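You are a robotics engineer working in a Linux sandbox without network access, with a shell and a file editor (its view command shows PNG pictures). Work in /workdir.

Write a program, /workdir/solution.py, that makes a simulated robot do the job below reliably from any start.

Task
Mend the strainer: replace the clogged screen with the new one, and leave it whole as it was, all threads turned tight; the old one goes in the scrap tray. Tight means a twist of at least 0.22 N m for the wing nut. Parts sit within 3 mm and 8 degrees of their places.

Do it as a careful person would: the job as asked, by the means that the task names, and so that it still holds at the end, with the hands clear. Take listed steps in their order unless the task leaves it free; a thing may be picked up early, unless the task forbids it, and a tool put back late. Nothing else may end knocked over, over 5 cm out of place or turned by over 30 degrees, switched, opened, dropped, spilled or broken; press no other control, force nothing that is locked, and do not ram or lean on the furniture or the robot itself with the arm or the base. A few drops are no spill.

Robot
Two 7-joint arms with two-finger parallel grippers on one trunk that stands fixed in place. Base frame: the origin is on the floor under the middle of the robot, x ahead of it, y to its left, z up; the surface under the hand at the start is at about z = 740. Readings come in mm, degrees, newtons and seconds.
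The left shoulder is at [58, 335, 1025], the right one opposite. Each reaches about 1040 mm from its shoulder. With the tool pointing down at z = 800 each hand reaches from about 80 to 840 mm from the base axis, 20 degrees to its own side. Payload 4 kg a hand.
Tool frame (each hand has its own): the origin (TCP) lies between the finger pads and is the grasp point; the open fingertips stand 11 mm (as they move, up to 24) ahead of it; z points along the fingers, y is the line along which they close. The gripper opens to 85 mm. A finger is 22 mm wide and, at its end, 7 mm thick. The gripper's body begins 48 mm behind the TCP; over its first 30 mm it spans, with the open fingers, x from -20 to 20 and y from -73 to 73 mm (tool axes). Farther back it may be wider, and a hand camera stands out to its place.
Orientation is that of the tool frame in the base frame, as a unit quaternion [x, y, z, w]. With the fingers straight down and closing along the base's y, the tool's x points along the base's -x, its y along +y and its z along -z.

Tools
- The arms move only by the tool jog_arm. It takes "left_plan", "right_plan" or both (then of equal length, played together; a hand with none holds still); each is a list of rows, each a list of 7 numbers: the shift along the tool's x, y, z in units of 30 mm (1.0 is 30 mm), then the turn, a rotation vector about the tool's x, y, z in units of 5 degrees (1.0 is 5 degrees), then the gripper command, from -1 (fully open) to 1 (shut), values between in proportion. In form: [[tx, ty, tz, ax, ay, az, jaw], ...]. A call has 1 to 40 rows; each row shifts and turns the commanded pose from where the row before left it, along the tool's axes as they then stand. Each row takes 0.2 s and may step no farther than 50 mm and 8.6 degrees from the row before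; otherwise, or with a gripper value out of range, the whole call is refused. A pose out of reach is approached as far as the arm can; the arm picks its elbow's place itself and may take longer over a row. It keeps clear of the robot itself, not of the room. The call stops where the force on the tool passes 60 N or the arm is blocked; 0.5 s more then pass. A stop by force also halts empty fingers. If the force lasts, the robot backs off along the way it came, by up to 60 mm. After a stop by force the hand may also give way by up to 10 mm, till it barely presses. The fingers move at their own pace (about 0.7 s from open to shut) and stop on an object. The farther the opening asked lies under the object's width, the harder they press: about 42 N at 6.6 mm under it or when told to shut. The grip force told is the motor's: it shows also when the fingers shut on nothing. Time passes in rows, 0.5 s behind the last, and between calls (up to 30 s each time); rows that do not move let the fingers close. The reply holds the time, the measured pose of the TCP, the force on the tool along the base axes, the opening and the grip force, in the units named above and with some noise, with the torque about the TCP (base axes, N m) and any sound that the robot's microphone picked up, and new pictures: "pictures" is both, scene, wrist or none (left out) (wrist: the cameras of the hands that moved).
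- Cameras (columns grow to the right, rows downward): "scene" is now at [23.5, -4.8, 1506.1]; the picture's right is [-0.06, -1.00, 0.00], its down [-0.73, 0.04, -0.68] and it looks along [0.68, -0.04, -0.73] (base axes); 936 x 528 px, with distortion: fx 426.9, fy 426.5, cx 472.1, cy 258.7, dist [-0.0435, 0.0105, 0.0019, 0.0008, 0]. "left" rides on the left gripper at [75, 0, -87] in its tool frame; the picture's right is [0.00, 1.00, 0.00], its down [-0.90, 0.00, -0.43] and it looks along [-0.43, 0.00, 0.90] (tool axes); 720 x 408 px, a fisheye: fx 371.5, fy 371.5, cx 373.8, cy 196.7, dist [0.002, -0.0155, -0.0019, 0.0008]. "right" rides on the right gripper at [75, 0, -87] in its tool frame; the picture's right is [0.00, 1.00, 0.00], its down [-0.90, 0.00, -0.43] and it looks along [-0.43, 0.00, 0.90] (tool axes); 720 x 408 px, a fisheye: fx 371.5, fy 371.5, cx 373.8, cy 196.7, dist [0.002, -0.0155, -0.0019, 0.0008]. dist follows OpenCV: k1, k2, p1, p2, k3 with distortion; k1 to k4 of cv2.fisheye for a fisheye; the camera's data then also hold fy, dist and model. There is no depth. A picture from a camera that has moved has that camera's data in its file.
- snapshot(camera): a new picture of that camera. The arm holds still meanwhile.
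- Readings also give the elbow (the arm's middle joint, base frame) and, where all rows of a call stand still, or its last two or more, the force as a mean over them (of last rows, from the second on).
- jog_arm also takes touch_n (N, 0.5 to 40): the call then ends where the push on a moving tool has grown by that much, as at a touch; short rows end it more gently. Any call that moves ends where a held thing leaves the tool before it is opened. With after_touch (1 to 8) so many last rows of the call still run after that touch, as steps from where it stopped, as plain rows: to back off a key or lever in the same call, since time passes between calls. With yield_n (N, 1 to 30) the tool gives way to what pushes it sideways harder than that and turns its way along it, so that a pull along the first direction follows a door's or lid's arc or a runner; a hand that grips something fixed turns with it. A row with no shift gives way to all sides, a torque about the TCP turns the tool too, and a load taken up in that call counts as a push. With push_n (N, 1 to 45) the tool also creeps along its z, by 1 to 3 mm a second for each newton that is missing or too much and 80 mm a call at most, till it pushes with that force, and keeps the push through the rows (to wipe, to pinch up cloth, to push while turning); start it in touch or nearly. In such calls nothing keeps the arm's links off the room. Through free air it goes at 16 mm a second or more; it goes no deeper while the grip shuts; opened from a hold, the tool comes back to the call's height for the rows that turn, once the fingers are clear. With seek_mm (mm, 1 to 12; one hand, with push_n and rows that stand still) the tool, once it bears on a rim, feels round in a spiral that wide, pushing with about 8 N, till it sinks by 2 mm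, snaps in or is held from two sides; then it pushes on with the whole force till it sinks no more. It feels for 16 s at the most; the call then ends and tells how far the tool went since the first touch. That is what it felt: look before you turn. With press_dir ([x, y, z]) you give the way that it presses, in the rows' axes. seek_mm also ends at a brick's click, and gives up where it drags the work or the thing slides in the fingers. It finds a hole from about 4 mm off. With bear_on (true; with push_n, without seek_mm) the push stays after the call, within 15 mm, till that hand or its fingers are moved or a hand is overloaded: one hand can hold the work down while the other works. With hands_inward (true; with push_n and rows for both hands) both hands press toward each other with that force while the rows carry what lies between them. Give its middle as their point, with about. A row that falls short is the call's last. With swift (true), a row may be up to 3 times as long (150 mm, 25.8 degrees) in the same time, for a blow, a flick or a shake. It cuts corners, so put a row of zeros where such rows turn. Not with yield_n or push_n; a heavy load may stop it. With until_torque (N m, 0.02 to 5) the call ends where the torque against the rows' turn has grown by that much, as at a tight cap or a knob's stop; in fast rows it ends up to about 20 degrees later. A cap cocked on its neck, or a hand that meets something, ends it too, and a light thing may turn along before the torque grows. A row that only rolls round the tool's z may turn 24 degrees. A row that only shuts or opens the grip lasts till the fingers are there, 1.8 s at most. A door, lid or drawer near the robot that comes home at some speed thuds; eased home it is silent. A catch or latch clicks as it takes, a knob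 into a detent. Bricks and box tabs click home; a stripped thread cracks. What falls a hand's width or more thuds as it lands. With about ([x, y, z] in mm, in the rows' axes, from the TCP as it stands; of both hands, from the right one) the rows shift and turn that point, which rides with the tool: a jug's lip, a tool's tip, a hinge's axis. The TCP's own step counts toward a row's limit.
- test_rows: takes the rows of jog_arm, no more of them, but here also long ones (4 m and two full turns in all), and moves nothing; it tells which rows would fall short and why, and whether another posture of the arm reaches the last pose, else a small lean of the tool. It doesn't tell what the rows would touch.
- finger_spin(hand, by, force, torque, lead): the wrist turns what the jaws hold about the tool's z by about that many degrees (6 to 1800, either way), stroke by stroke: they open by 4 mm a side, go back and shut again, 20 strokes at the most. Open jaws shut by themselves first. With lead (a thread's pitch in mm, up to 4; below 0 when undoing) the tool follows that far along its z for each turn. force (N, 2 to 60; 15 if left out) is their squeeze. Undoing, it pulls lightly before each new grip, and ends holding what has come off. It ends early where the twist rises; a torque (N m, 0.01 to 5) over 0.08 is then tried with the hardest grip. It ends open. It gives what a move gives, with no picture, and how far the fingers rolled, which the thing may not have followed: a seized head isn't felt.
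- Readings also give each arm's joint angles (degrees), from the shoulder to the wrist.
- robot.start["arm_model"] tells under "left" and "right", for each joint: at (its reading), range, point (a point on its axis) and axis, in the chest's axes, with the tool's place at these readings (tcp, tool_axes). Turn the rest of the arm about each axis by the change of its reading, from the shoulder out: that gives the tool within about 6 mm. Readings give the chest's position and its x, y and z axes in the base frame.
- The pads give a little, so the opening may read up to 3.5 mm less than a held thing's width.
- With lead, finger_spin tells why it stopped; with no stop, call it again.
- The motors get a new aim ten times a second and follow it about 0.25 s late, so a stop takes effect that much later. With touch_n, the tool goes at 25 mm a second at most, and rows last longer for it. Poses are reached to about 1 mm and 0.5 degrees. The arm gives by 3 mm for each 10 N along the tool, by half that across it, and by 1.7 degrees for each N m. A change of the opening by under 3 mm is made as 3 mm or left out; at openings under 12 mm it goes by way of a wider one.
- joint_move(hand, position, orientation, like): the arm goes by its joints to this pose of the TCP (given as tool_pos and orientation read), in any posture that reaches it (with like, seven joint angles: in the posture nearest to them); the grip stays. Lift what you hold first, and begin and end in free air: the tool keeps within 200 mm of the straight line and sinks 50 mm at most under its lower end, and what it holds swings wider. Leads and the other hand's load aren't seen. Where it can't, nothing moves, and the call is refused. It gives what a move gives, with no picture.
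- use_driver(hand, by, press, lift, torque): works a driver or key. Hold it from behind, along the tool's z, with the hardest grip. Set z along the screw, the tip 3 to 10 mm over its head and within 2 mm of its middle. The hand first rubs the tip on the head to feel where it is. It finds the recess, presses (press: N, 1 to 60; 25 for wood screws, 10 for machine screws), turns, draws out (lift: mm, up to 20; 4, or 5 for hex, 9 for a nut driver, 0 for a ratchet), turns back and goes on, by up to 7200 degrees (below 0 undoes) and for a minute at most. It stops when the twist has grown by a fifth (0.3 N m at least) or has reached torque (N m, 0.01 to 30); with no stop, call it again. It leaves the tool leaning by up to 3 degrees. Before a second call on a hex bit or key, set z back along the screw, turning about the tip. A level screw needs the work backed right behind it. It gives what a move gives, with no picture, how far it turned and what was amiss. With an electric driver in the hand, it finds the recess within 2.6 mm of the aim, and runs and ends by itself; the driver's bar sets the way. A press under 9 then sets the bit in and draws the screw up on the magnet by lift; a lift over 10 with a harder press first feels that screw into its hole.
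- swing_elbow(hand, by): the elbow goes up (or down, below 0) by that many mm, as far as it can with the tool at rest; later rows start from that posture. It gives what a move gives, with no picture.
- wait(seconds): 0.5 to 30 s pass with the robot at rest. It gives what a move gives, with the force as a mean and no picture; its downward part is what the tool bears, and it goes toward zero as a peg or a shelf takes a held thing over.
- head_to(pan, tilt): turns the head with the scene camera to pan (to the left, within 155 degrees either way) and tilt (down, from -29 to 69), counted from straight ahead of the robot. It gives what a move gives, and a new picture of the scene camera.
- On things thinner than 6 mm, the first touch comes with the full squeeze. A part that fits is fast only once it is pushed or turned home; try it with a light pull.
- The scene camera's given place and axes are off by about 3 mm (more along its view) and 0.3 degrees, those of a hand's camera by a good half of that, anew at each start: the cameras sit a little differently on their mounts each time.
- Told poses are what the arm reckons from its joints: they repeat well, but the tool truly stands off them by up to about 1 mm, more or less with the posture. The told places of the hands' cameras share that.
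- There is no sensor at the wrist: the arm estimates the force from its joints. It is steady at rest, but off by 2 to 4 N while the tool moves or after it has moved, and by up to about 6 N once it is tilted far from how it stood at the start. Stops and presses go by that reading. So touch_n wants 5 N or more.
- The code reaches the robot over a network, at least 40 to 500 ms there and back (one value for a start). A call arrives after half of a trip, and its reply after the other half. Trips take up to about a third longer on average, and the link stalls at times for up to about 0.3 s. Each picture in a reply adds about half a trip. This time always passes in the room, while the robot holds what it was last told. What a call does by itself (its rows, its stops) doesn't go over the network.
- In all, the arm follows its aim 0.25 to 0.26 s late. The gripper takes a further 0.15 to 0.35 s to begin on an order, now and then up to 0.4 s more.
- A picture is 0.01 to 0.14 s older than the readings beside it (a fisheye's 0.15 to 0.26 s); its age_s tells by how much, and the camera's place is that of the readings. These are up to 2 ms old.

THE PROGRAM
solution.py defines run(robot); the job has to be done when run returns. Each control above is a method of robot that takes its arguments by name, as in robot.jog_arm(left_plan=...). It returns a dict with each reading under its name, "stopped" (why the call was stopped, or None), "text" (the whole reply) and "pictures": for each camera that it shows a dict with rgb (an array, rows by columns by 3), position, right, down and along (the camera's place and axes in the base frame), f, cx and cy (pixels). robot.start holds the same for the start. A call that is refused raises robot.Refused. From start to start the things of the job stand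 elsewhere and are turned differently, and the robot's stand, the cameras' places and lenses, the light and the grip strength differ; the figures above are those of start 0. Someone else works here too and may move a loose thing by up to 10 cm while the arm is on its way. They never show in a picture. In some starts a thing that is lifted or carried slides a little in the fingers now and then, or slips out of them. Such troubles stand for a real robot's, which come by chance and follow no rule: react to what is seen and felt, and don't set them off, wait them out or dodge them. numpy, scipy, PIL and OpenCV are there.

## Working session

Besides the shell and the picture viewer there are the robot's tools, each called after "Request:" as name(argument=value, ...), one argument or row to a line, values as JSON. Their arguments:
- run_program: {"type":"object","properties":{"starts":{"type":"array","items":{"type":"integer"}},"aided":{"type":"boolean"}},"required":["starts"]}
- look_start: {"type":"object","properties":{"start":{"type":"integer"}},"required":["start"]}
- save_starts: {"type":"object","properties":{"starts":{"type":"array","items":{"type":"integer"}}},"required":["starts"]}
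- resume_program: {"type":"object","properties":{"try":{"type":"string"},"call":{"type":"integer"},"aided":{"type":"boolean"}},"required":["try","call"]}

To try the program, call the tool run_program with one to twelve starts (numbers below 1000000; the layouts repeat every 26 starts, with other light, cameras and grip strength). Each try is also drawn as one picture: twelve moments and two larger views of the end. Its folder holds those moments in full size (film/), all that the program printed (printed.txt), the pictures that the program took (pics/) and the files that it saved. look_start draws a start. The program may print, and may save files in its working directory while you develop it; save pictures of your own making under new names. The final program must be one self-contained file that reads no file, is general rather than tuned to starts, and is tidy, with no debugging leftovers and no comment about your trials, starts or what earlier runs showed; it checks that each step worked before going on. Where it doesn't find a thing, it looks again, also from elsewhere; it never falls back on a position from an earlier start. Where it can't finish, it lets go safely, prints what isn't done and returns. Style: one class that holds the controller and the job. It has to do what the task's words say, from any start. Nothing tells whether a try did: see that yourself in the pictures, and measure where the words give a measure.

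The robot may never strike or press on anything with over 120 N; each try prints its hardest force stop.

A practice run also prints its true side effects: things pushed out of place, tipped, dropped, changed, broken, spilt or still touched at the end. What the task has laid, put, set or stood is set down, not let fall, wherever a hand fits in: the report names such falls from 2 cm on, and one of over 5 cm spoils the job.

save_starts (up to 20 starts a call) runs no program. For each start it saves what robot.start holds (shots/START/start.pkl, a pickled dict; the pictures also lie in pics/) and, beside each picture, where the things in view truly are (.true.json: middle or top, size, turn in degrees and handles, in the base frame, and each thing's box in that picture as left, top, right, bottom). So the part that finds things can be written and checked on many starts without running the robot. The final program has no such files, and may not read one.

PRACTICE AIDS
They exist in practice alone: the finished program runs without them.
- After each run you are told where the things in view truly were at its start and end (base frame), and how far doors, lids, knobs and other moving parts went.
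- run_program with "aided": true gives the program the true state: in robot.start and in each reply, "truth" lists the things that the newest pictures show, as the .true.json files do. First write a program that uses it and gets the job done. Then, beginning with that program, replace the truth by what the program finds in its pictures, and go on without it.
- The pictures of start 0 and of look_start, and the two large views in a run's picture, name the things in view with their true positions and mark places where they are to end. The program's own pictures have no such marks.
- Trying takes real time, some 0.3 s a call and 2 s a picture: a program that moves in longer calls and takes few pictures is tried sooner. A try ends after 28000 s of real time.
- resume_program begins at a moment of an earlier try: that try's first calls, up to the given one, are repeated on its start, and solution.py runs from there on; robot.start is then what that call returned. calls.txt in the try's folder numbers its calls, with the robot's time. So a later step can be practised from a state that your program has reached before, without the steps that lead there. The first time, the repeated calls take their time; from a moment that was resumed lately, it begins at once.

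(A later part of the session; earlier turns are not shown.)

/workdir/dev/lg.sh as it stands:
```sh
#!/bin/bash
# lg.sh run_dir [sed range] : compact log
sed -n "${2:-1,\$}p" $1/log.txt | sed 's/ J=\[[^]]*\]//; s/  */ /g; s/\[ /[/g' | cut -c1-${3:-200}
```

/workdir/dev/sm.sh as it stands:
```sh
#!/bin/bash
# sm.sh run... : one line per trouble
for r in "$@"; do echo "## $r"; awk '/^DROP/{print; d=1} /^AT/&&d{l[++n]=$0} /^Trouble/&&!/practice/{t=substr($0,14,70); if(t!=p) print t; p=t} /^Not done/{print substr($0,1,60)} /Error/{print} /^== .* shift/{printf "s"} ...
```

Request:
run_program(
  starts=[132,133,134,135,136,137,138,139,140,141],
  aided=true,
)

```text
start 132: the program ran to its end; ended at 2910 s after 893 calls; force stops 0; side effects: strainer housing is still touched; picture: runs/029_start132/film.png
truly, at the start (base frame, mm): new screen middle [509.0, 27.0, 783.0], turned -159.0 degrees; strainer housing middle [630.0, -10.0, 847.0], turned -90.0 degrees; wing nut middle [630.0, 52.0, 914.0], turned -90.0 degrees; wing nut middle [630.0, -72.0, 914.0], turned -90.0 degrees; scrap tray top [680.0, -270.0, 744.0], turned -90.0 degrees; scrap tray middle [680.0, -270.0, 757.0], turned -90.0 degrees
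truly, at the end (base frame, mm): new screen middle [630.0, -11.0, 835.0], turned -159.0 degrees; screen gasket middle [631.0, -10.0, 871.0], turned -63.0 degrees; strainer housing middle [407.0, 15.0, 795.0], turned 156.0 degrees; wing nut middle [546.0, 145.0, 752.0], turned -123.0 degrees; wing nut middle [512.0, -203.0, 752.0], turned 33.0 degrees; clogged screen middle [681.0, -271.0, 787.0], turned -90.0 degrees; scrap tray top [680.0, -270.0, 744.0], turned -90.0 degrees; scrap tray middle [680.0, -270.0, 757.0], turned -90.0 degrees
Trouble with the right nut: stopped in row 18 (right hand): the held thing left the tool; 
Trouble with the right nut: stopped in row 4 (right hand): the held thing left the tool; t
Trouble with the right nut: stopped in row 7 (right hand): the held thing left the tool; t
Trouble with the housing: stopped in row 16 (right hand): the held thing left the tool; th

start 133: the program ran to its end; ended at 2551 s after 626 calls; force stops 0; side effects: none; picture: runs/029_start133/film.png
truly, at the start (base frame, mm): new screen middle [755.0, 168.0, 783.0], turned -163.0 degrees; strainer housing middle [680.0, 40.0, 847.0], turned -90.0 degrees; wing nut middle [680.0, 102.0, 914.0], turned -90.0 degrees; wing nut middle [680.0, -22.0, 914.0], turned -90.0 degrees; scrap tray top [641.0, -110.0, 744.0], turned -39.0 degrees; scrap tray middle [641.0, -110.0, 757.0], turned -39.0 degrees
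truly, at the end (base frame, mm): new screen middle [1079.0, 274.0, 759.0], turned -177.0 degrees; screen gasket middle [524.0, 54.0, 744.0], turned -90.0 degrees; strainer housing middle [440.0, 20.0, 795.0], turned -90.0 degrees; wing nut middle [496.0, 170.0, 752.0], turned 36.0 degrees; wing nut middle [649.0, -10.0, 760.0], turned -68.0 degrees; clogged screen middle [641.0, -111.0, 787.0], turned -69.0 degrees; scrap tray top [641.0, -110.0, 744.0], turned -39.0 degrees
Trouble with the new screen: it was not found.
Trouble with the new screen: it was not found.
Trouble with the new screen: it was not found.
Not done: fit the new screen, fit the ring, fit the housing, screw on the left nut, screw

start 134: the program ran to its end; ended at 1885 s after 743 calls; force stops 0; side effects: none; picture: runs/029_start134/film.png
truly, at the start (base frame, mm): new screen middle [529.0, 127.0, 783.0], turned -125.0 degrees; strainer housing middle [630.0, -10.0, 847.0], turned -90.0 degrees; wing nut middle [630.0, 52.0, 914.0], turned -90.0 degrees; wing nut middle [630.0, -72.0, 914.0], turned -90.0 degrees; scrap tray top [680.0, -270.0, 744.0], turned -90.0 degrees
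truly, at the end (base frame, mm): strainer housing middle [630.0, -10.0, 847.0], turned -90.0 degrees; wing nut middle [630.0, 52.0, 914.0], turned 61.0 degrees; wing nut middle [630.0, -72.0, 914.0], turned -122.0 degrees; clogged screen middle [680.0, -270.0, 787.0], turned -156.0 degrees; scrap tray top [680.0, -270.0, 744.0], turned -90.0 degrees
Trouble with the old screen: a pose was out of reach.
Trouble with the old screen: a pose was out of reach.

start 135: the program ran to its end; ended at 1544 s after 687 calls; force stops 0; side effects: none; picture: runs/029_start135/film.png
truly, at the start (base frame, mm): new screen middle [684.0, 169.0, 783.0], turned 168.0 degrees; strainer housing middle [630.0, 40.0, 847.0], turned -90.0 degrees; wing nut middle [630.0, 102.0, 914.0], turned -90.0 degrees; wing nut middle [630.0, -22.0, 914.0], turned -90.0 degrees; scrap tray top [680.0, -220.0, 744.0], turned -90.0 degrees
truly, at the end (base frame, mm): strainer housing middle [631.0, 40.0, 847.0], turned -90.0 degrees; wing nut middle [630.0, 102.0, 914.0], turned -119.0 degrees; wing nut middle [630.0, -22.0, 914.0], turned -117.0 degrees; clogged screen middle [682.0, -221.0, 787.0], turned -178.0 degrees; scrap tray top [680.0, -220.0, 744.0], turned -90.0 degrees

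start 136: the program ran to its end; ended at 2841 s after 822 calls; force stops 0; side effects: none; picture: runs/029_start136/film.png
truly, at the start (base frame, mm): new screen middle [782.0, 306.0, 783.0], turned -125.0 degrees; strainer housing middle [680.0, 90.0, 847.0], turned -90.0 degrees; wing nut middle [680.0, 152.0, 914.0], turned -90.0 degrees; wing nut middle [680.0, 28.0, 914.0], turned -90.0 degrees; scrap tray top [730.0, -170.0, 744.0], turned -90.0 degrees
truly, at the end (base frame, mm): new screen middle [680.0, 90.0, 835.0], turned -154.0 degrees; screen gasket middle [680.0, 90.0, 871.0], turned -90.0 degrees; strainer housing middle [415.0, 78.0, 766.0], turned -37.0 degrees; wing nut middle [584.0, 200.0, 752.0], turned -41.0 degrees; wing nut middle [551.0, -42.0, 752.0], turned -90.0 degrees; clogged screen middle [730.0, -171.0, 787.0], turned -90.0 degrees; scrap tray top [730.0, -170.0, 744.0], turned -90.0 degrees
Trouble with the housing: it is not in the fingers.
Trouble with the housing: something is in its way.
Trouble with the housing: it is not seen where it was put.
Trouble with the housing: it is not seen where it was put.

start 137: the program ran to its end; ended at 3211 s after 1071 calls; force stops 1, the hardest at 64 N; side effects: strainer housing is still touched; strainer screen was dropped, not set down; strainer old was dropped, not set down; strainer housing was dropped, not set down; picture: runs/029_start137/film.png
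truly, at the start (base frame, mm): new screen middle [677.0, 262.0, 783.0], turned 170.0 degrees; strainer housing middle [630.0, 90.0, 847.0], turned -90.0 degrees; wing nut middle [630.0, 152.0, 914.0], turned -90.0 degrees; wing nut middle [630.0, 28.0, 914.0], turned -90.0 degrees; scrap tray top [680.0, -170.0, 744.0], turned -90.0 degrees
truly, at the end (base frame, mm): new screen middle [698.0, -69.0, 759.0], turned -104.0 degrees; screen gasket middle [939.0, 103.0, 744.0], turned 92.0 degrees; strainer housing middle [423.0, 127.0, 799.0], turned -175.0 degrees; wing nut middle [530.0, 249.0, 752.0], turned -91.0 degrees; wing nut middle [512.0, -58.0, 752.0], turned -84.0 degrees; scrap tray middle [680.0, -170.0, 757.0], turned -90.0 degrees
Trouble with the housing: something is in its way.
Trouble with the housing: something is in its way.
Trouble with the housing: something is in its way.
Trouble with the housing: something is in its way.

start 138: the program ran to its end; ended at 1655 s after 707 calls; force stops 0; side effects: none; picture: runs/029_start138/film.png
truly, at the start (base frame, mm): new screen middle [647.0, 239.0, 783.0], turned -1.0 degrees; strainer housing middle [630.0, -10.0, 847.0], turned -90.0 degrees; wing nut middle [630.0, 52.0, 914.0], turned -90.0 degrees; wing nut middle [630.0, -72.0, 914.0], turned -90.0 degrees; scrap tray top [680.0, -270.0, 744.0], turned -90.0 degrees
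truly, at the end (base frame, mm): strainer housing middle [630.0, -11.0, 847.0], turned -90.0 degrees; wing nut middle [630.0, 52.0, 914.0], turned -119.0 degrees; wing nut middle [630.0, -72.0, 914.0], turned -113.0 degrees; clogged screen middle [681.0, -273.0, 787.0], turned -83.0 degrees; scrap tray top [680.0, -271.0, 744.0], turned -90.0 degrees
Trouble with the ring: stopped in row 4 (left hand): the held thing left the tool; the com

start 139: the program ran to its end; ended at 1589 s after 705 calls; force stops 0; side effects: none; picture: runs/029_start139/film.png
truly, at the start (base frame, mm): new screen middle [681.0, 245.0, 783.0], turned 111.0 degrees; strainer housing middle [630.0, 90.0, 847.0], turned -90.0 degrees; wing nut middle [630.0, 152.0, 914.0], turned -90.0 degrees; wing nut middle [630.0, 28.0, 914.0], turned -90.0 degrees; scrap tray top [630.0, -56.0, 744.0], turned -5.0 degrees; scrap tray middle [630.0, -56.0, 757.0], turned -5.0 degrees
truly, at the end (base frame, mm): strainer housing middle [630.0, 89.0, 847.0], turned -90.0 degrees; wing nut middle [630.0, 152.0, 914.0], turned 62.0 degrees; wing nut middle [630.0, 28.0, 914.0], turned -119.0 degrees; clogged screen middle [629.0, -56.0, 787.0], turned -79.0 degrees; scrap tray top [630.0, -56.0, 744.0], turned -5.0 degrees
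Trouble with the left nut: a pose was out of reach.

start 140: the program ran to its end; ended at 1511 s after 657 calls; force stops 0; side effects: none; picture: runs/029_start140/film.png
truly, at the start (base frame, mm): new screen middle [783.0, 138.0, 783.0], turned -24.0 degrees; strainer housing middle [630.0, -10.0, 847.0], turned -90.0 degrees; wing nut middle [630.0, 52.0, 914.0], turned -90.0 degrees; wing nut middle [630.0, -72.0, 914.0], turned -90.0 degrees; scrap tray top [680.0, -270.0, 744.0], turned -90.0 degrees
truly, at the end (base frame, mm): strainer housing middle [630.0, -10.0, 847.0], turned -89.0 degrees; wing nut middle [630.0, 52.0, 914.0], turned -118.0 degrees; wing nut middle [630.0, -72.0, 914.0], turned -120.0 degrees; clogged screen middle [680.0, -269.0, 787.0], turned -90.0 degrees; scrap tray top [680.0, -270.0, 744.0], turned -90.0 degrees
Trouble with the right nut: the fingers did not get round it.

start 141: the program ran to its end; ended at 1719 s after 580 calls; force stops 0; side effects: none; picture: runs/029_start141/film.png
truly, at the start (base frame, mm): new screen middle [525.0, -148.0, 783.0], turned -31.0 degrees; strainer housing middle [630.0, -60.0, 847.0], turned -90.0 degrees; wing nut middle [630.0, 2.0, 914.0], turned -90.0 degrees; wing nut middle [630.0, -122.0, 914.0], turned -90.0 degrees; scrap tray top [680.0, -320.0, 744.0], turned -90.0 degrees
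truly, at the end (base frame, mm): strainer housing middle [631.0, -60.0, 847.0], turned -90.0 degrees; wing nut middle [608.0, 25.0, 752.0], turned 54.0 degrees; wing nut middle [510.0, -280.0, 752.0], turned -91.0 degrees; clogged screen middle [680.0, -321.0, 787.0], turned -90.0 degrees; scrap tray top [680.0, -320.0, 744.0], turned -90.0 degrees
Trouble with the new screen: the fingers did not get round it.
Trouble with the new screen: the fingers did not get round it.
Trouble with the new screen: the fingers did not get round it.
Trouble with the new screen: the fingers did not get round it.
```

```bash
cd /workdir; dev/sm.sh runs/029_start13{2,6,7} runs/029_start141 | cut -c1-640; n=$(grep -n "^Trouble with the housing: something" runs/029_start137/log.txt | head -1 | cut -d: -f1); dev/lg.sh runs/029_start137 $((n-32)),$((n+32)) 200 | grep -E "^(EXAM|AT| -> (left|right)| #.*(take<g|lift|bring|lower|settle<<|release|let_go))" | sed 's/Tz=[^ ]* //; s/ z\[[^]]*\]//; s/\.0\b//g' | cut -c1-160
```

```text
## runs/029_start132
the right nut: stopped in row 18 right hand: the held thing left the;sPsthe right nut: stopped in row 4 right hand: the held thing left the ;ssthe right nut: stopped in row 7 right hand: the held thing left the ;ssDROP ring, set_aside 3 13;DROP ring, install 13 19;the housing: stopped in row 16 right hand: the held thing left the t;sthe housing: stopped in row 11 left hand: the held thing left the to;ssthe housing: stopped in row 5 left hand: the held thing left the too;sssthe housing: something is in its way.;sthe housing: stopped in row 28 left hand: the held thing left the to;sthe housing: something is in its way.;sthe housing: i

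## runs/029_start136
DROP left nut, set_aside 15 28;DROP ring, install 5 14;DROP housing, install 10 15;sthe housing: it is not in the fingers.;ssthe housing: something is in its way.;ssthe housing: it is not seen where it was put.;sssssthe housing: something is in its way.;ssthe housing: it is not seen where it was put.;Not done: fit the housing, screw on the left nut, screw on t;

## runs/029_start137
DROP old screen, scrap 13 23;sssDROP new screen, install 3 27;ssDROP housing, install 10 14;sthe housing: something is in its way.;ssssssssssssssssssthe housing: no grip reaches it.;sthe housing: something is in its way.;sss_pickle.PicklingError: Cant pickle <class <run_path>.Load>: import of module <run_path> failed;

## runs/029_start141
DROP left nut, set_aside 4 28;DROP housing, set_aside 9 20;the new screen: the fingers did not get round it.;sPthe left nut: the fingers cannot get at it.;sPsPsPsPsPsPsPsPsPNot done: screw on the left nut, screw on the right nut, ret;

EXAM housing 0.54 [451.9 81.8 766.4] t87 h-54 T=[452, 82, 766] yaw -54 tilt 89
 -> left 47.5 [462.6 89.8 771.9 36.4 30. 0. ] [419.7 109.1 740.2] 0 [36.4 -57.5 0. ]
 #478 1163 take<g l1 [400.6 225.9 1102. -0.1 -0.2 0.1] d=[0.3 -0.1 -0.1 0. ] F=[-0.5, -0.6, 1.4] w=62.5 g=0.1 
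 #480 1166.6 take<g l2 [462.8 89.4 908.2 36.5 30.1 -0.1] d=[0.2 -0.4 0.2 0. ] F=[-2.3, 0.5, 3] w=62.5 g=0 
 #484 1176.4 take<g l2 [463. 89.6 772.3 36.3 29.9 -0.2] d=[0.4 -0.2 0.4 -0.1] F=[-2.5, -0.7, 3] w=48.8 g=26.9 
 #485 1177.8 lift<take l4 [463. 89.5 791.7 36.5 30.1 -0.1] d=[0.4 -0.3 -0.2 0. ] F=[-2.5, -0.4, -0.9] w=48.5 g=24.4 
 #486 1182.4 travel<bring l20 [425.5 112.6 907.7 36.3 -57.2 -0. ] d=[0.1 0.4 -0.3 -0.2] F=[0, -1.5, -3.8] w=48.5 g=25.3 
 #487 1183.4 lower<<genexpr> l2 [425.3 112.5 907.5 36. -57.7 -0.2] d=[-0.1 0.2 -0.5 -0.1] F=[-0.6, -2.1, -3.7] w=48.5 g=24.8 
 #488 1188.3 settle<<genexpr> l25 [425.4 112.3 813. 36.3 -57.4 -0.2] d=[-0. -0. 21.1 0.1] F=[0.9, -1.4, -3.4] w=48.5 g=24.8 
 #489 1189.3 lower<<genexpr> l2 [425.5 112.1 813.4 36.1 -57.4 -0.4] d=[0.1 -0.2 0.4 -0. ] F=[1, -1.5, -3.4] w=48.5 g=25.5 
 #490 1190.4 settle<<genexpr> l6 [425.6 112.1 812.3 36.1 -57.8 -0.3] d=[0.2 -0.2 20.4 -0.1] F=[0.9, -2.3, -1.6] w=48.5 g=25.2 
 #491 1192.4 travel<bring l7 [425.9 111.8 908.3 36.1 -57.8 -0.3] d=[0.5 -0.5 0.3 0. ] F=[-0.8, -2, -3.7] w=48.5 g=25.2 
 #492 1193.4 lower<<genexpr> l2 [425.9 111.9 908.2 36.1 -57.8 -0.2] d=[0.5 -0.4 0.2 -0. ] F=[-0.7, -1.9, -3.7] w=48.5 g=25 
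 #493 1198.4 settle<<genexpr> l25 [424.9 110.9 812.2 36. -57.7 -0.3] d=[-0.5 -1.4 20.3 -0. ] F=[0.7, -0.8, -2.6] w=48.5 g=25.4 
 #494 1199.4 lower<<genexpr> l2 [425.9 113.1 812.4 36. -57.6 -0.4] d=[0.5 0.8 0.2 -0. ] F=[1.6, -2.3, -2.5] w=48.5 g=24.5 
 #495 1200.5 settle<<genexpr> l6 [426.1 113.2 812.3 35.9 -57.8 -0.4] d=[0.7 0.9 20.4 -0.2] F=[1.5, -1.6, -1.8] w=48.5 g=24.9 
 #496 1201.4 lower<let_go l2 [426. 113.1 812.3 35.9 -57.8 -0.4] d=[0.3 -0.2 0. 0. ] F=[1.5, -1.7, -2.2] w=48.5 g=24.6 
 #497 1202.5 settle<<genexpr> l6 [426.1 113.2 812.2 35.8 -58.1 -0.3] d=[0.4 -0.1 20.3 -0.1] F=[-0.3, -1.7, -2.2] w=48.5 g=25 
 #498 1203.6 let_go<g l1 [426.2 113.2 812.4 35.8 -58.1 -0.3] d=[0.1 0. 0.2 0. ] F=[-0.7, -1.7, 1.2] w=62 g=0.1 
 #499 1205 let_go<g l4 [425.3 112.6 842.1 35.8 -58.1 -0.3] d=[-0.8 -0.6 -0.1 0. ] F=[-0.1, -1.6, 0.1] w=62 g=0.1 
AT #501 strainer housing [405, 97, 795] yaw -39 tilt 180
EXAM housing 0.69 [404.5 97.1 795. ] t180 h141 T=[405, 97, 795] yaw -39 tilt 180
```

```bash
cd /workdir; ls; ls dev; wc -l dev/vis.py dev/job.py; cat dev/mk.sh
```

```text
__pycache__
dev
pics
runs
shots
solution.py
start0
v
base.py
dv.py
e1.py
e10.py
e11.py
e12.py
e13.py
e14.py
e2.py
e3.py
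e4.py
e5.py
e6.py
e7.py
e8.py
e9.py
job.py
job_v1.py
job_v2.py
lg.sh
mk.sh
mkres.py
mont.py
sh.sh
sm.sh
t_c.py
t_cal.py
t_cal2.py
t_cal3.py
t_l.py
t_n0.py
t_n1.py
t_o.py
t_p.py
t_q.py
t_r.py
t_s.py
t_s2.py
vis.py
vis_v1.py
vis_v2.py
wrap.py
x.py
  324 dev/vis.py
 1043 dev/job.py
 1367 total
#!/bin/bash
# mk.sh dev [extra] | mk.sh final
cd /workdir
if [ "$1" = final ]; then cat dev/vis.py dev/job.py > solution.py; else cat dev/vis.py dev/job.py dev/wrap.py $2 > solution.py; fi
python3 -m py_compile solution.py && wc -l solution.py
```

```bash
cd /workdir; cat dev/vis.py
```

```text
import contextlib
import itertools
from collections import namedtuple

import cv2
import numpy as np
from scipy.spatial.transform import Rotation

UP = np.array([0.0, 0.0, 1.0])
TABLE = 740.0
TABLE_AREA = ((280, 880), (-570, 570))
CAMERA_DATA = ("position", "right", "down", "along", "f", "fy", "cx", "cy", "dist", "model")

Shape = namedtuple("Shape", "tint side height radius round tilts likely solids rims")
Sighting = namedtuple("Sighting", "foot axes score")


def turn(degrees):
    """The rotation matrix (or matrices) of a rotation vector in degrees."""
    return Rotation.from_rotvec(np.asarray(degrees, float), degrees=True).as_matrix()


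def heading(vector):
    """The direction of a vector seen from above, in degrees."""
    return np.degrees(np.arctan2(vector[1], vector[0]))


def circle(radius, height, x=0.0, y=0.0, count=36):
    """Corners of a level circle, anticlockwise from above."""
    angle = np.arange(count) * 2 * np.pi / count
    return np.column_stack([x + radius * np.cos(angle), y + radius * np.sin(angle), np.full(count, float(height))])


def drum(radius, low, high, x=0.0, y=0.0):
    """Corners of an upright cylinder."""
    return np.vstack([circle(radius, low, x, y), circle(radius, high, x, y)])


def block(xs, ys, zs):
    """Corners of a box."""
    return np.array(list(itertools.product(xs, ys, zs)), float)


def dashes(corners, count):
    """Short strokes, evenly spread along a closed polygon: an array of pairs of points."""
    loop = np.vstack([corners, corners[:1]])
    run = np.concatenate([[0], np.cumsum(np.linalg.norm(np.diff(loop, axis=0), axis=1))])
    marks = np.linspace(0, run[-1], count, endpoint=False)[:, None] + [0.1, 0.9]
    return np.stack([np.interp(marks, run, loop[:, axis]) for axis in range(3)], -1)


def rim(radius, height, side, weight, x=0.0):
    """A level circle that shows as an edge; side is 1 if it is brighter inside, -1 if darker, 0 if either."""
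    return dashes(circle(radius, height, x, count=180), 36), side, weight


WING = [(7, 4), (12.5, 4), (21.7, 12.5), (21.9, 21), (20.5, 23.7), (13.5, 23.7), (12, 22.3), (7, 12)]
STUD_OFFSET = 62.0
STUDS = (STUD_OFFSET, -STUD_OFFSET)
SHAPES = {
    "nut": Shape(
        tint="yellow", side=1, height=12.0, radius=23.0, round=False, tilts=(0, 90, 118, 180), likely=0.35,
        solids=[np.vstack([circle(9.5, 0), circle(9.2, 12)])]
        + [np.array([(way * r, y, z) for r, z in WING for y in (-2.75, 2.75)]) for way in (1, -1)],
        rims=[]),
    "ring": Shape(
        tint="red", side=1, height=9.0, radius=20.0, round=True, tilts=(0, 90), likely=0.4,
        solids=[drum(19.5, 0, 9)],
        rims=[rim(13.2, 9, -1, 0.5)]),
    "new screen": Shape(
        tint="bright", side=1, height=87.0, radius=20.0, round=True, tilts=(0, 90), likely=0.28,
        solids=[drum(19.4, 0, 74.5), drum(12.4, 74, 86.5)],
        rims=[rim(10, 87, -1, 2.0), rim(19.4, 74, 0, 0.7)]),
    "housing": Shape(
        tint="bright", side=1, height=110.0, radius=74.0, round=False, tilts=(0, 90, 180), likely=0.3,
        solids=[drum(27.1, 86, 107), drum(24, 0, 110), block((-55, 55), (-8, 8), (88, 101))]
        + [drum(11.1, 86, 110, x) for x in STUDS],
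        rims=[rim(24.1, 110, 0, 1.0), rim(27.1, 107, 0, 0.7)]
        + [rim(11.1, 110, 1, 0.8, x) for x in STUDS] + [rim(6.0, 110, 0, 0.3, x) for x in STUDS]),
    "tray": Shape(
        tint="yellow", side=1, height=35.0, radius=92.0, round=False, tilts=(0,), likely=0.45,
        solids=[np.vstack([drum(10, 0, 35, x, y) for x in (-65, 65) for y in (-45, 45)])],
        rims=[]),
}
SHAPES["old screen"] = SHAPES["new screen"]._replace(tint="olive", rims=[])


def tilt_of(part):
    """How far a part leans from upright, in degrees."""
    return float(np.degrees(np.arccos(np.clip(part.axes[2, 2], -1, 1))))


def middle_of(kind, part):
    return part.foot + part.axes[:, 2] * SHAPES[kind].height / 2


def solids_of(kind, part):
    return [part.foot + solid @ part.axes.T for solid in SHAPES[kind].solids]


def resting(kind, axes, x=0.0, y=0.0):
    """A part with these axes that rests on the table, with its middle over a point."""
    part = Sighting(np.zeros(3), axes, 1.0)
    low = np.vstack(solids_of(kind, part))[:, 2].min()
    return part._replace(foot=np.r_[(x, y) - middle_of(kind, part)[:2], TABLE - low])


def rests_of(kind, tilts):
    """The ways in which a part can rest on the table at these tilts."""
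    shape = SHAPES[kind]
    step = 30 if shape.height < 20 else 15
    return [resting(kind, turn(yaw * UP) @ turn((tilt, 0, 0))) for tilt in tilts
            for yaw in range(0, 360 if tilt % 180 else step if shape.round else 180, step)]


def project(pic, points):
    """Pixels at which a picture shows points of the base frame."""
    local = (points - pic["position"]) @ np.array([pic["right"], pic["down"], pic["along"]]).T
    x, y, z = local[..., 0], local[..., 1], np.maximum(local[..., 2], 1e-3)
    k = pic["dist"]
    if pic["model"] == "fisheye":
        radius = np.hypot(x, y) + 1e-9
        angle = np.arctan2(radius, z)
        a2 = angle * angle
        scale = angle * (1 + a2 * (k[0] + a2 * (k[1] + a2 * (k[2] + a2 * k[3])))) / radius
        u, v = x * scale, y * scale
    else:
        x, y = x / z, y / z
        r2 = np.minimum(x * x + y * y, 3.0)
        scale = 1 + r2 * (k[0] + r2 * (k[1] + r2 * k[4]))
        u = x * scale + 2 * k[2] * x * y + k[3] * (r2 + 2 * x * x)
        v = y * scale + 2 * k[3] * x * y + k[2] * (r2 + 2 * y * y)
    return np.stack([pic["f"] * u + pic["cx"], pic["fy"] * v + pic["cy"]], -1)


def sample(image, pixels):
    """Values of an image between its pixels; zero outside it."""
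    flat = pixels.reshape(-1, 2).astype(np.float32)
    values = cv2.remap(image, np.resize(flat, (len(flat) // 1024 + 1, 1024, 2)), None, cv2.INTER_LINEAR)
    return values.reshape(-1, *image.shape[2:])[:len(flat)].reshape(*pixels.shape[:-1], *image.shape[2:])


def tint(pic, name):
    """How bright, yellow, olive or red each pixel is, with the camera's colour cast taken out."""
    if name not in pic:
        rgb = pic["rgb"].astype(np.float32)
        coarse = cv2.resize(rgb, None, fx=0.125, fy=0.125, interpolation=cv2.INTER_AREA).reshape(-1, 3) + 1
        red, green, blue = cv2.split(rgb / np.median(coarse / coarse.mean(1, keepdims=True), 0))
        bright, yellow = (red + green + blue) / 3, (red + green) / 2 - blue
        pic.update(bright=bright, yellow=yellow, red=red + blue - 2 * green,
                   olive=1.5 * np.clip(np.minimum(green - blue, 0.8 * bright - (green - blue)), 0, None))
    return pic[name]


def slopes(pic, name, blur=1.0):
    """The gradient of a tint, scaled so that a faint edge is about 1 at any blur."""
    if (name, blur) not in pic:
        smooth = cv2.GaussianBlur(tint(pic, name), (0, 0), blur) * ((blur + 0.5) / 48)
        pic[name, blur] = np.dstack([cv2.Sobel(smooth, cv2.CV_32F, 1, 0), cv2.Sobel(smooth, cv2.CV_32F, 0, 1)])
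    return pic[name, blur]


def silhouette(pic, solids, foot, axes):
    """Strokes along the outline of convex solids as the picture shows them, in the solids' own frame."""
    pixels = [project(pic, foot + solid @ axes.T).astype(np.float32) for solid in solids]
    hulls = [cv2.convexHull(p, clockwise=True, returnPoints=False)[:, 0] for p in pixels]
    outlines = [p[hull] for p, hull in zip(pixels, hulls)]
    lengths = np.array([cv2.arcLength(outline, True) + 1 for outline in outlines])
    strokes = []
    for index, count in enumerate(np.ceil(120 * lengths / lengths.sum()).astype(int)):
        others = outlines[:index] + outlines[index + 1:]
        own = dashes(solids[index][hulls[index]], count)
        middles = project(pic, foot + own.mean(1) @ axes.T)
        strokes.append(own[[all(cv2.pointPolygonTest(o, tuple(m), True) < -0.3 for o in others) for m in middles]])
    return np.concatenate(strokes)


def edge_match(pic, gradient, strokes, side):
    """How well strokes lie on edges of that side, up to 1."""
    pixels = project(pic, strokes)
    along = pixels[..., 1, :] - pixels[..., 0, :]
    slope = sample(gradient, pixels.mean(-2))
    length = np.linalg.norm(along, axis=-1) + 1e-9
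    inward = (slope[..., 0] * along[..., 1] - slope[..., 1] * along[..., 0]) / length
    across = np.abs(slope[..., 0] * along[..., 0] + slope[..., 1] * along[..., 1]) / length
    return ((side * inward if side else np.abs(inward) - across) / (np.hypot(inward, across) + 1)).mean(-1)


def climb(score, counts, rounds):
    """The best steps along several ways: a grid of so many steps either side, then ever finer ones."""
    best, step = np.zeros(len(counts)), 1.0
    for _ in range(rounds):
        grid = best + step * np.array(list(itertools.product(*[np.arange(-n, n + 1) for n in counts])))
        values = np.concatenate([score(part) for part in np.array_split(grid, len(grid) // 1000 + 1)])
        best, step, counts = grid[np.argmax(values)], step * 0.6, np.minimum(counts, 1)
    return best, float(values.max())


def shifts(reach, step, *directions):
    """Ways for a fit: so far along each direction, in such steps."""
    return [(np.r_[step * np.asarray(d, float), 0, 0, 0], int(np.ceil(reach / step))) for d in directions]


def spins(reach, step, *directions):
    """Ways for a fit: so many degrees about each direction, in such steps."""
    return [(np.r_[0, 0, 0, step * np.asarray(d, float)], int(np.ceil(reach / step))) for d in directions]


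def level(reach, step):
    """Ways for a fit of a part whose height is known."""
    return shifts(reach, step, (1, 0, 0), (0, 1, 0))


def cues(pic, kind, part):
    """The edges that a picture should show of a part: strokes in the part's frame, their side and their weight."""
    shape = SHAPES[kind]
    sight_line = pic["position"] - (part.foot + shape.height * part.axes[:, 2])
    top_shows = part.axes[:, 2] @ sight_line > 0.55 * np.linalg.norm(sight_line)
    return [(silhouette(pic, shape.solids, part.foot, part.axes), shape.side, 1.0)] + shape.rims * int(top_shows)


def fit(pics, kind, part, ways, fine=True):
    """Moves a part's model along the given ways till its edges lie on those of the pictures."""
    shape = SHAPES[kind]
    steps, counts = np.array([way for way, _ in ways]), np.array([count for _, count in ways])
    pivot = shape.height / 2 * UP
    distance = np.linalg.norm(pics[0]["position"] - part.foot - 2 * part.axes @ pivot)
    coarse_blur = max(1.0, round(1.2 * np.linalg.norm(steps[0, :3]) * pics[0]["f"] / distance) / 2)
    for blur, rounds in ((coarse_blur, 3), (1.0, 7))[:1 + fine]:
        middle = middle_of(kind, part)
        expected = [(pic, slopes(pic, shape.tint, blur), cues(pic, kind, part)) for pic in pics]

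        def score(grid):
            moves = grid @ steps
            turned = (turn(moves[:, 3:]) @ part.axes).transpose(0, 2, 1)[:, None]
            shifted = (middle + moves[:, :3])[:, None, None]
            return np.mean([np.average([edge_match(pic, gradient, (strokes - pivot) @ turned + shifted, side)
                                        for strokes, side, _ in edges], 0, [weight for _, _, weight in edges])
                            for pic, gradient, edges in expected], 0)

        best, value = climb(score, counts, rounds)
        axes = turn((best @ steps)[3:]) @ part.axes
        part = Sighting(middle + (best @ steps)[:3] - axes @ pivot, axes, value)
        steps, counts = steps / 2, np.minimum(counts, 1)
    return part


def table_tint(pic, name):
    """The tint of the bare table."""
    values = sample(tint(pic, name), project(pic, block(*[np.arange(low, high, 10) for low, high in TABLE_AREA], [TABLE])))
    return np.median(values[values != 0])


def bare(pic):
    """Which pixels are as dark as the bare table."""
    if "bare" not in pic:
        smooth = cv2.GaussianBlur(tint(pic, "bright"), (0, 0), 1.0)
        pic["bare"] = (smooth < 1.35 * table_tint(pic, "bright") + 8).astype(np.float32)
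    return pic["bare"]


def surround(pic, kind, part):
    """The share of a part's outline that has bare table next to it."""
    pixels = project(pic, part.foot + silhouette(pic, SHAPES[kind].solids, part.foot, part.axes) @ part.axes.T)
    along = pixels[:, 1] - pixels[:, 0]
    outward = along[:, ::-1] * (-1, 1) / (np.linalg.norm(along, axis=1, keepdims=True) + 1e-9)
    return float(sample(bare(pic), pixels.mean(1) + 4 * outward).mean())


def scan(pic, kind, rests, area, loose=False):
    """All that looks like a part in one of these rests, the likeliest first. A loose part has bare table round it."""
    shape = SHAPES[kind]
    tile = 60.0 if kind == "tray" else 30.0
    image = cv2.GaussianBlur(tint(pic, shape.tint), (0, 0), 1.5) - table_tint(pic, shape.tint)
    tiles = block(*[np.arange(low, high + tile / 2, tile) for low, high in area], [0])
    around = block(*[np.linspace(-0.7 * tile, 0.7 * tile, 9)] * 2, [0])

    def merit(seen):
        return seen.score * (surround(pic, kind, seen) if loose else 1)

    found = []
    for rest in rests:
        middles = middle_of(kind, rest) + tiles[:, None]
        promising = sample(image, project(pic, middles + around)).max(1) > 15
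        if loose:
            promising &= sample(bare(pic), project(pic, middles + 3 * around)).mean(1) > 0.3
        found += [fit([pic], kind, rest._replace(foot=rest.foot + offset), level(tile / 2, tile / 10), fine=False)
                  for offset in tiles[promising]]
    distinct = []
    for rough in sorted((seen for seen in found if seen.score > 0.15), key=merit, reverse=True):
        if len(distinct) < 12 and not any(alike(rough, other) for other in distinct):
            distinct.append(rough)
    refined = [fit([pic], kind, rough, level(3, 1.5) + spins(16 * shows_spin(kind, rough), 4, UP)) for rough in distinct]
    return sorted(refined, key=merit, reverse=True)


def alike(first, second):
    return np.linalg.norm(first.foot - second.foot) < 15 and first.axes[:, 2] @ second.axes[:, 2] > 0.9


def shows_spin(kind, part):
    """Whether a part looks different when it is turned about the vertical."""
    return not SHAPES[kind].round or abs(part.axes[2, 2]) < 0.99


def loosen(pics, kind, part):
    """Refits a part to pictures from two sides. If it leans or lies on something, that has to fit clearly better."""
    flat = free = fit(pics, kind, part, level(4, 2) + spins(8 * shows_spin(kind, part), 4, UP))
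    ray = middle_of(kind, part) - pics[0]["position"]
    free = fit(pics, kind, free, level(2, 2) + shifts(20, 2, -ray / np.linalg.norm(ray)))
    for _ in range(3):
        tilt_axes = free.axes.T[:2 if SHAPES[kind].round else 3]
        free = fit(pics, kind, free, shifts(2, 2, *np.eye(3)) + spins(5, 5, *tilt_axes))
    gap = np.vstack(solids_of(kind, free))[:, 2].min() - TABLE
    if gap < -4 or free.score < flat.score + 0.07:
        return flat
    return Sighting(free.foot - gap * (gap < 3) * UP, free.axes, free.score - 0.07)


def blanked(pic, solid):
    """A picture with a solid's place in it painted grey."""
    hull = cv2.convexHull(project(pic, solid).astype(np.int32))
    camera = {key: pic[key] for key in CAMERA_DATA}
    return dict(camera, rgb=cv2.fillConvexPoly(pic["rgb"].copy(), hull, np.median(pic["rgb"], (0, 1)).tolist()))
```

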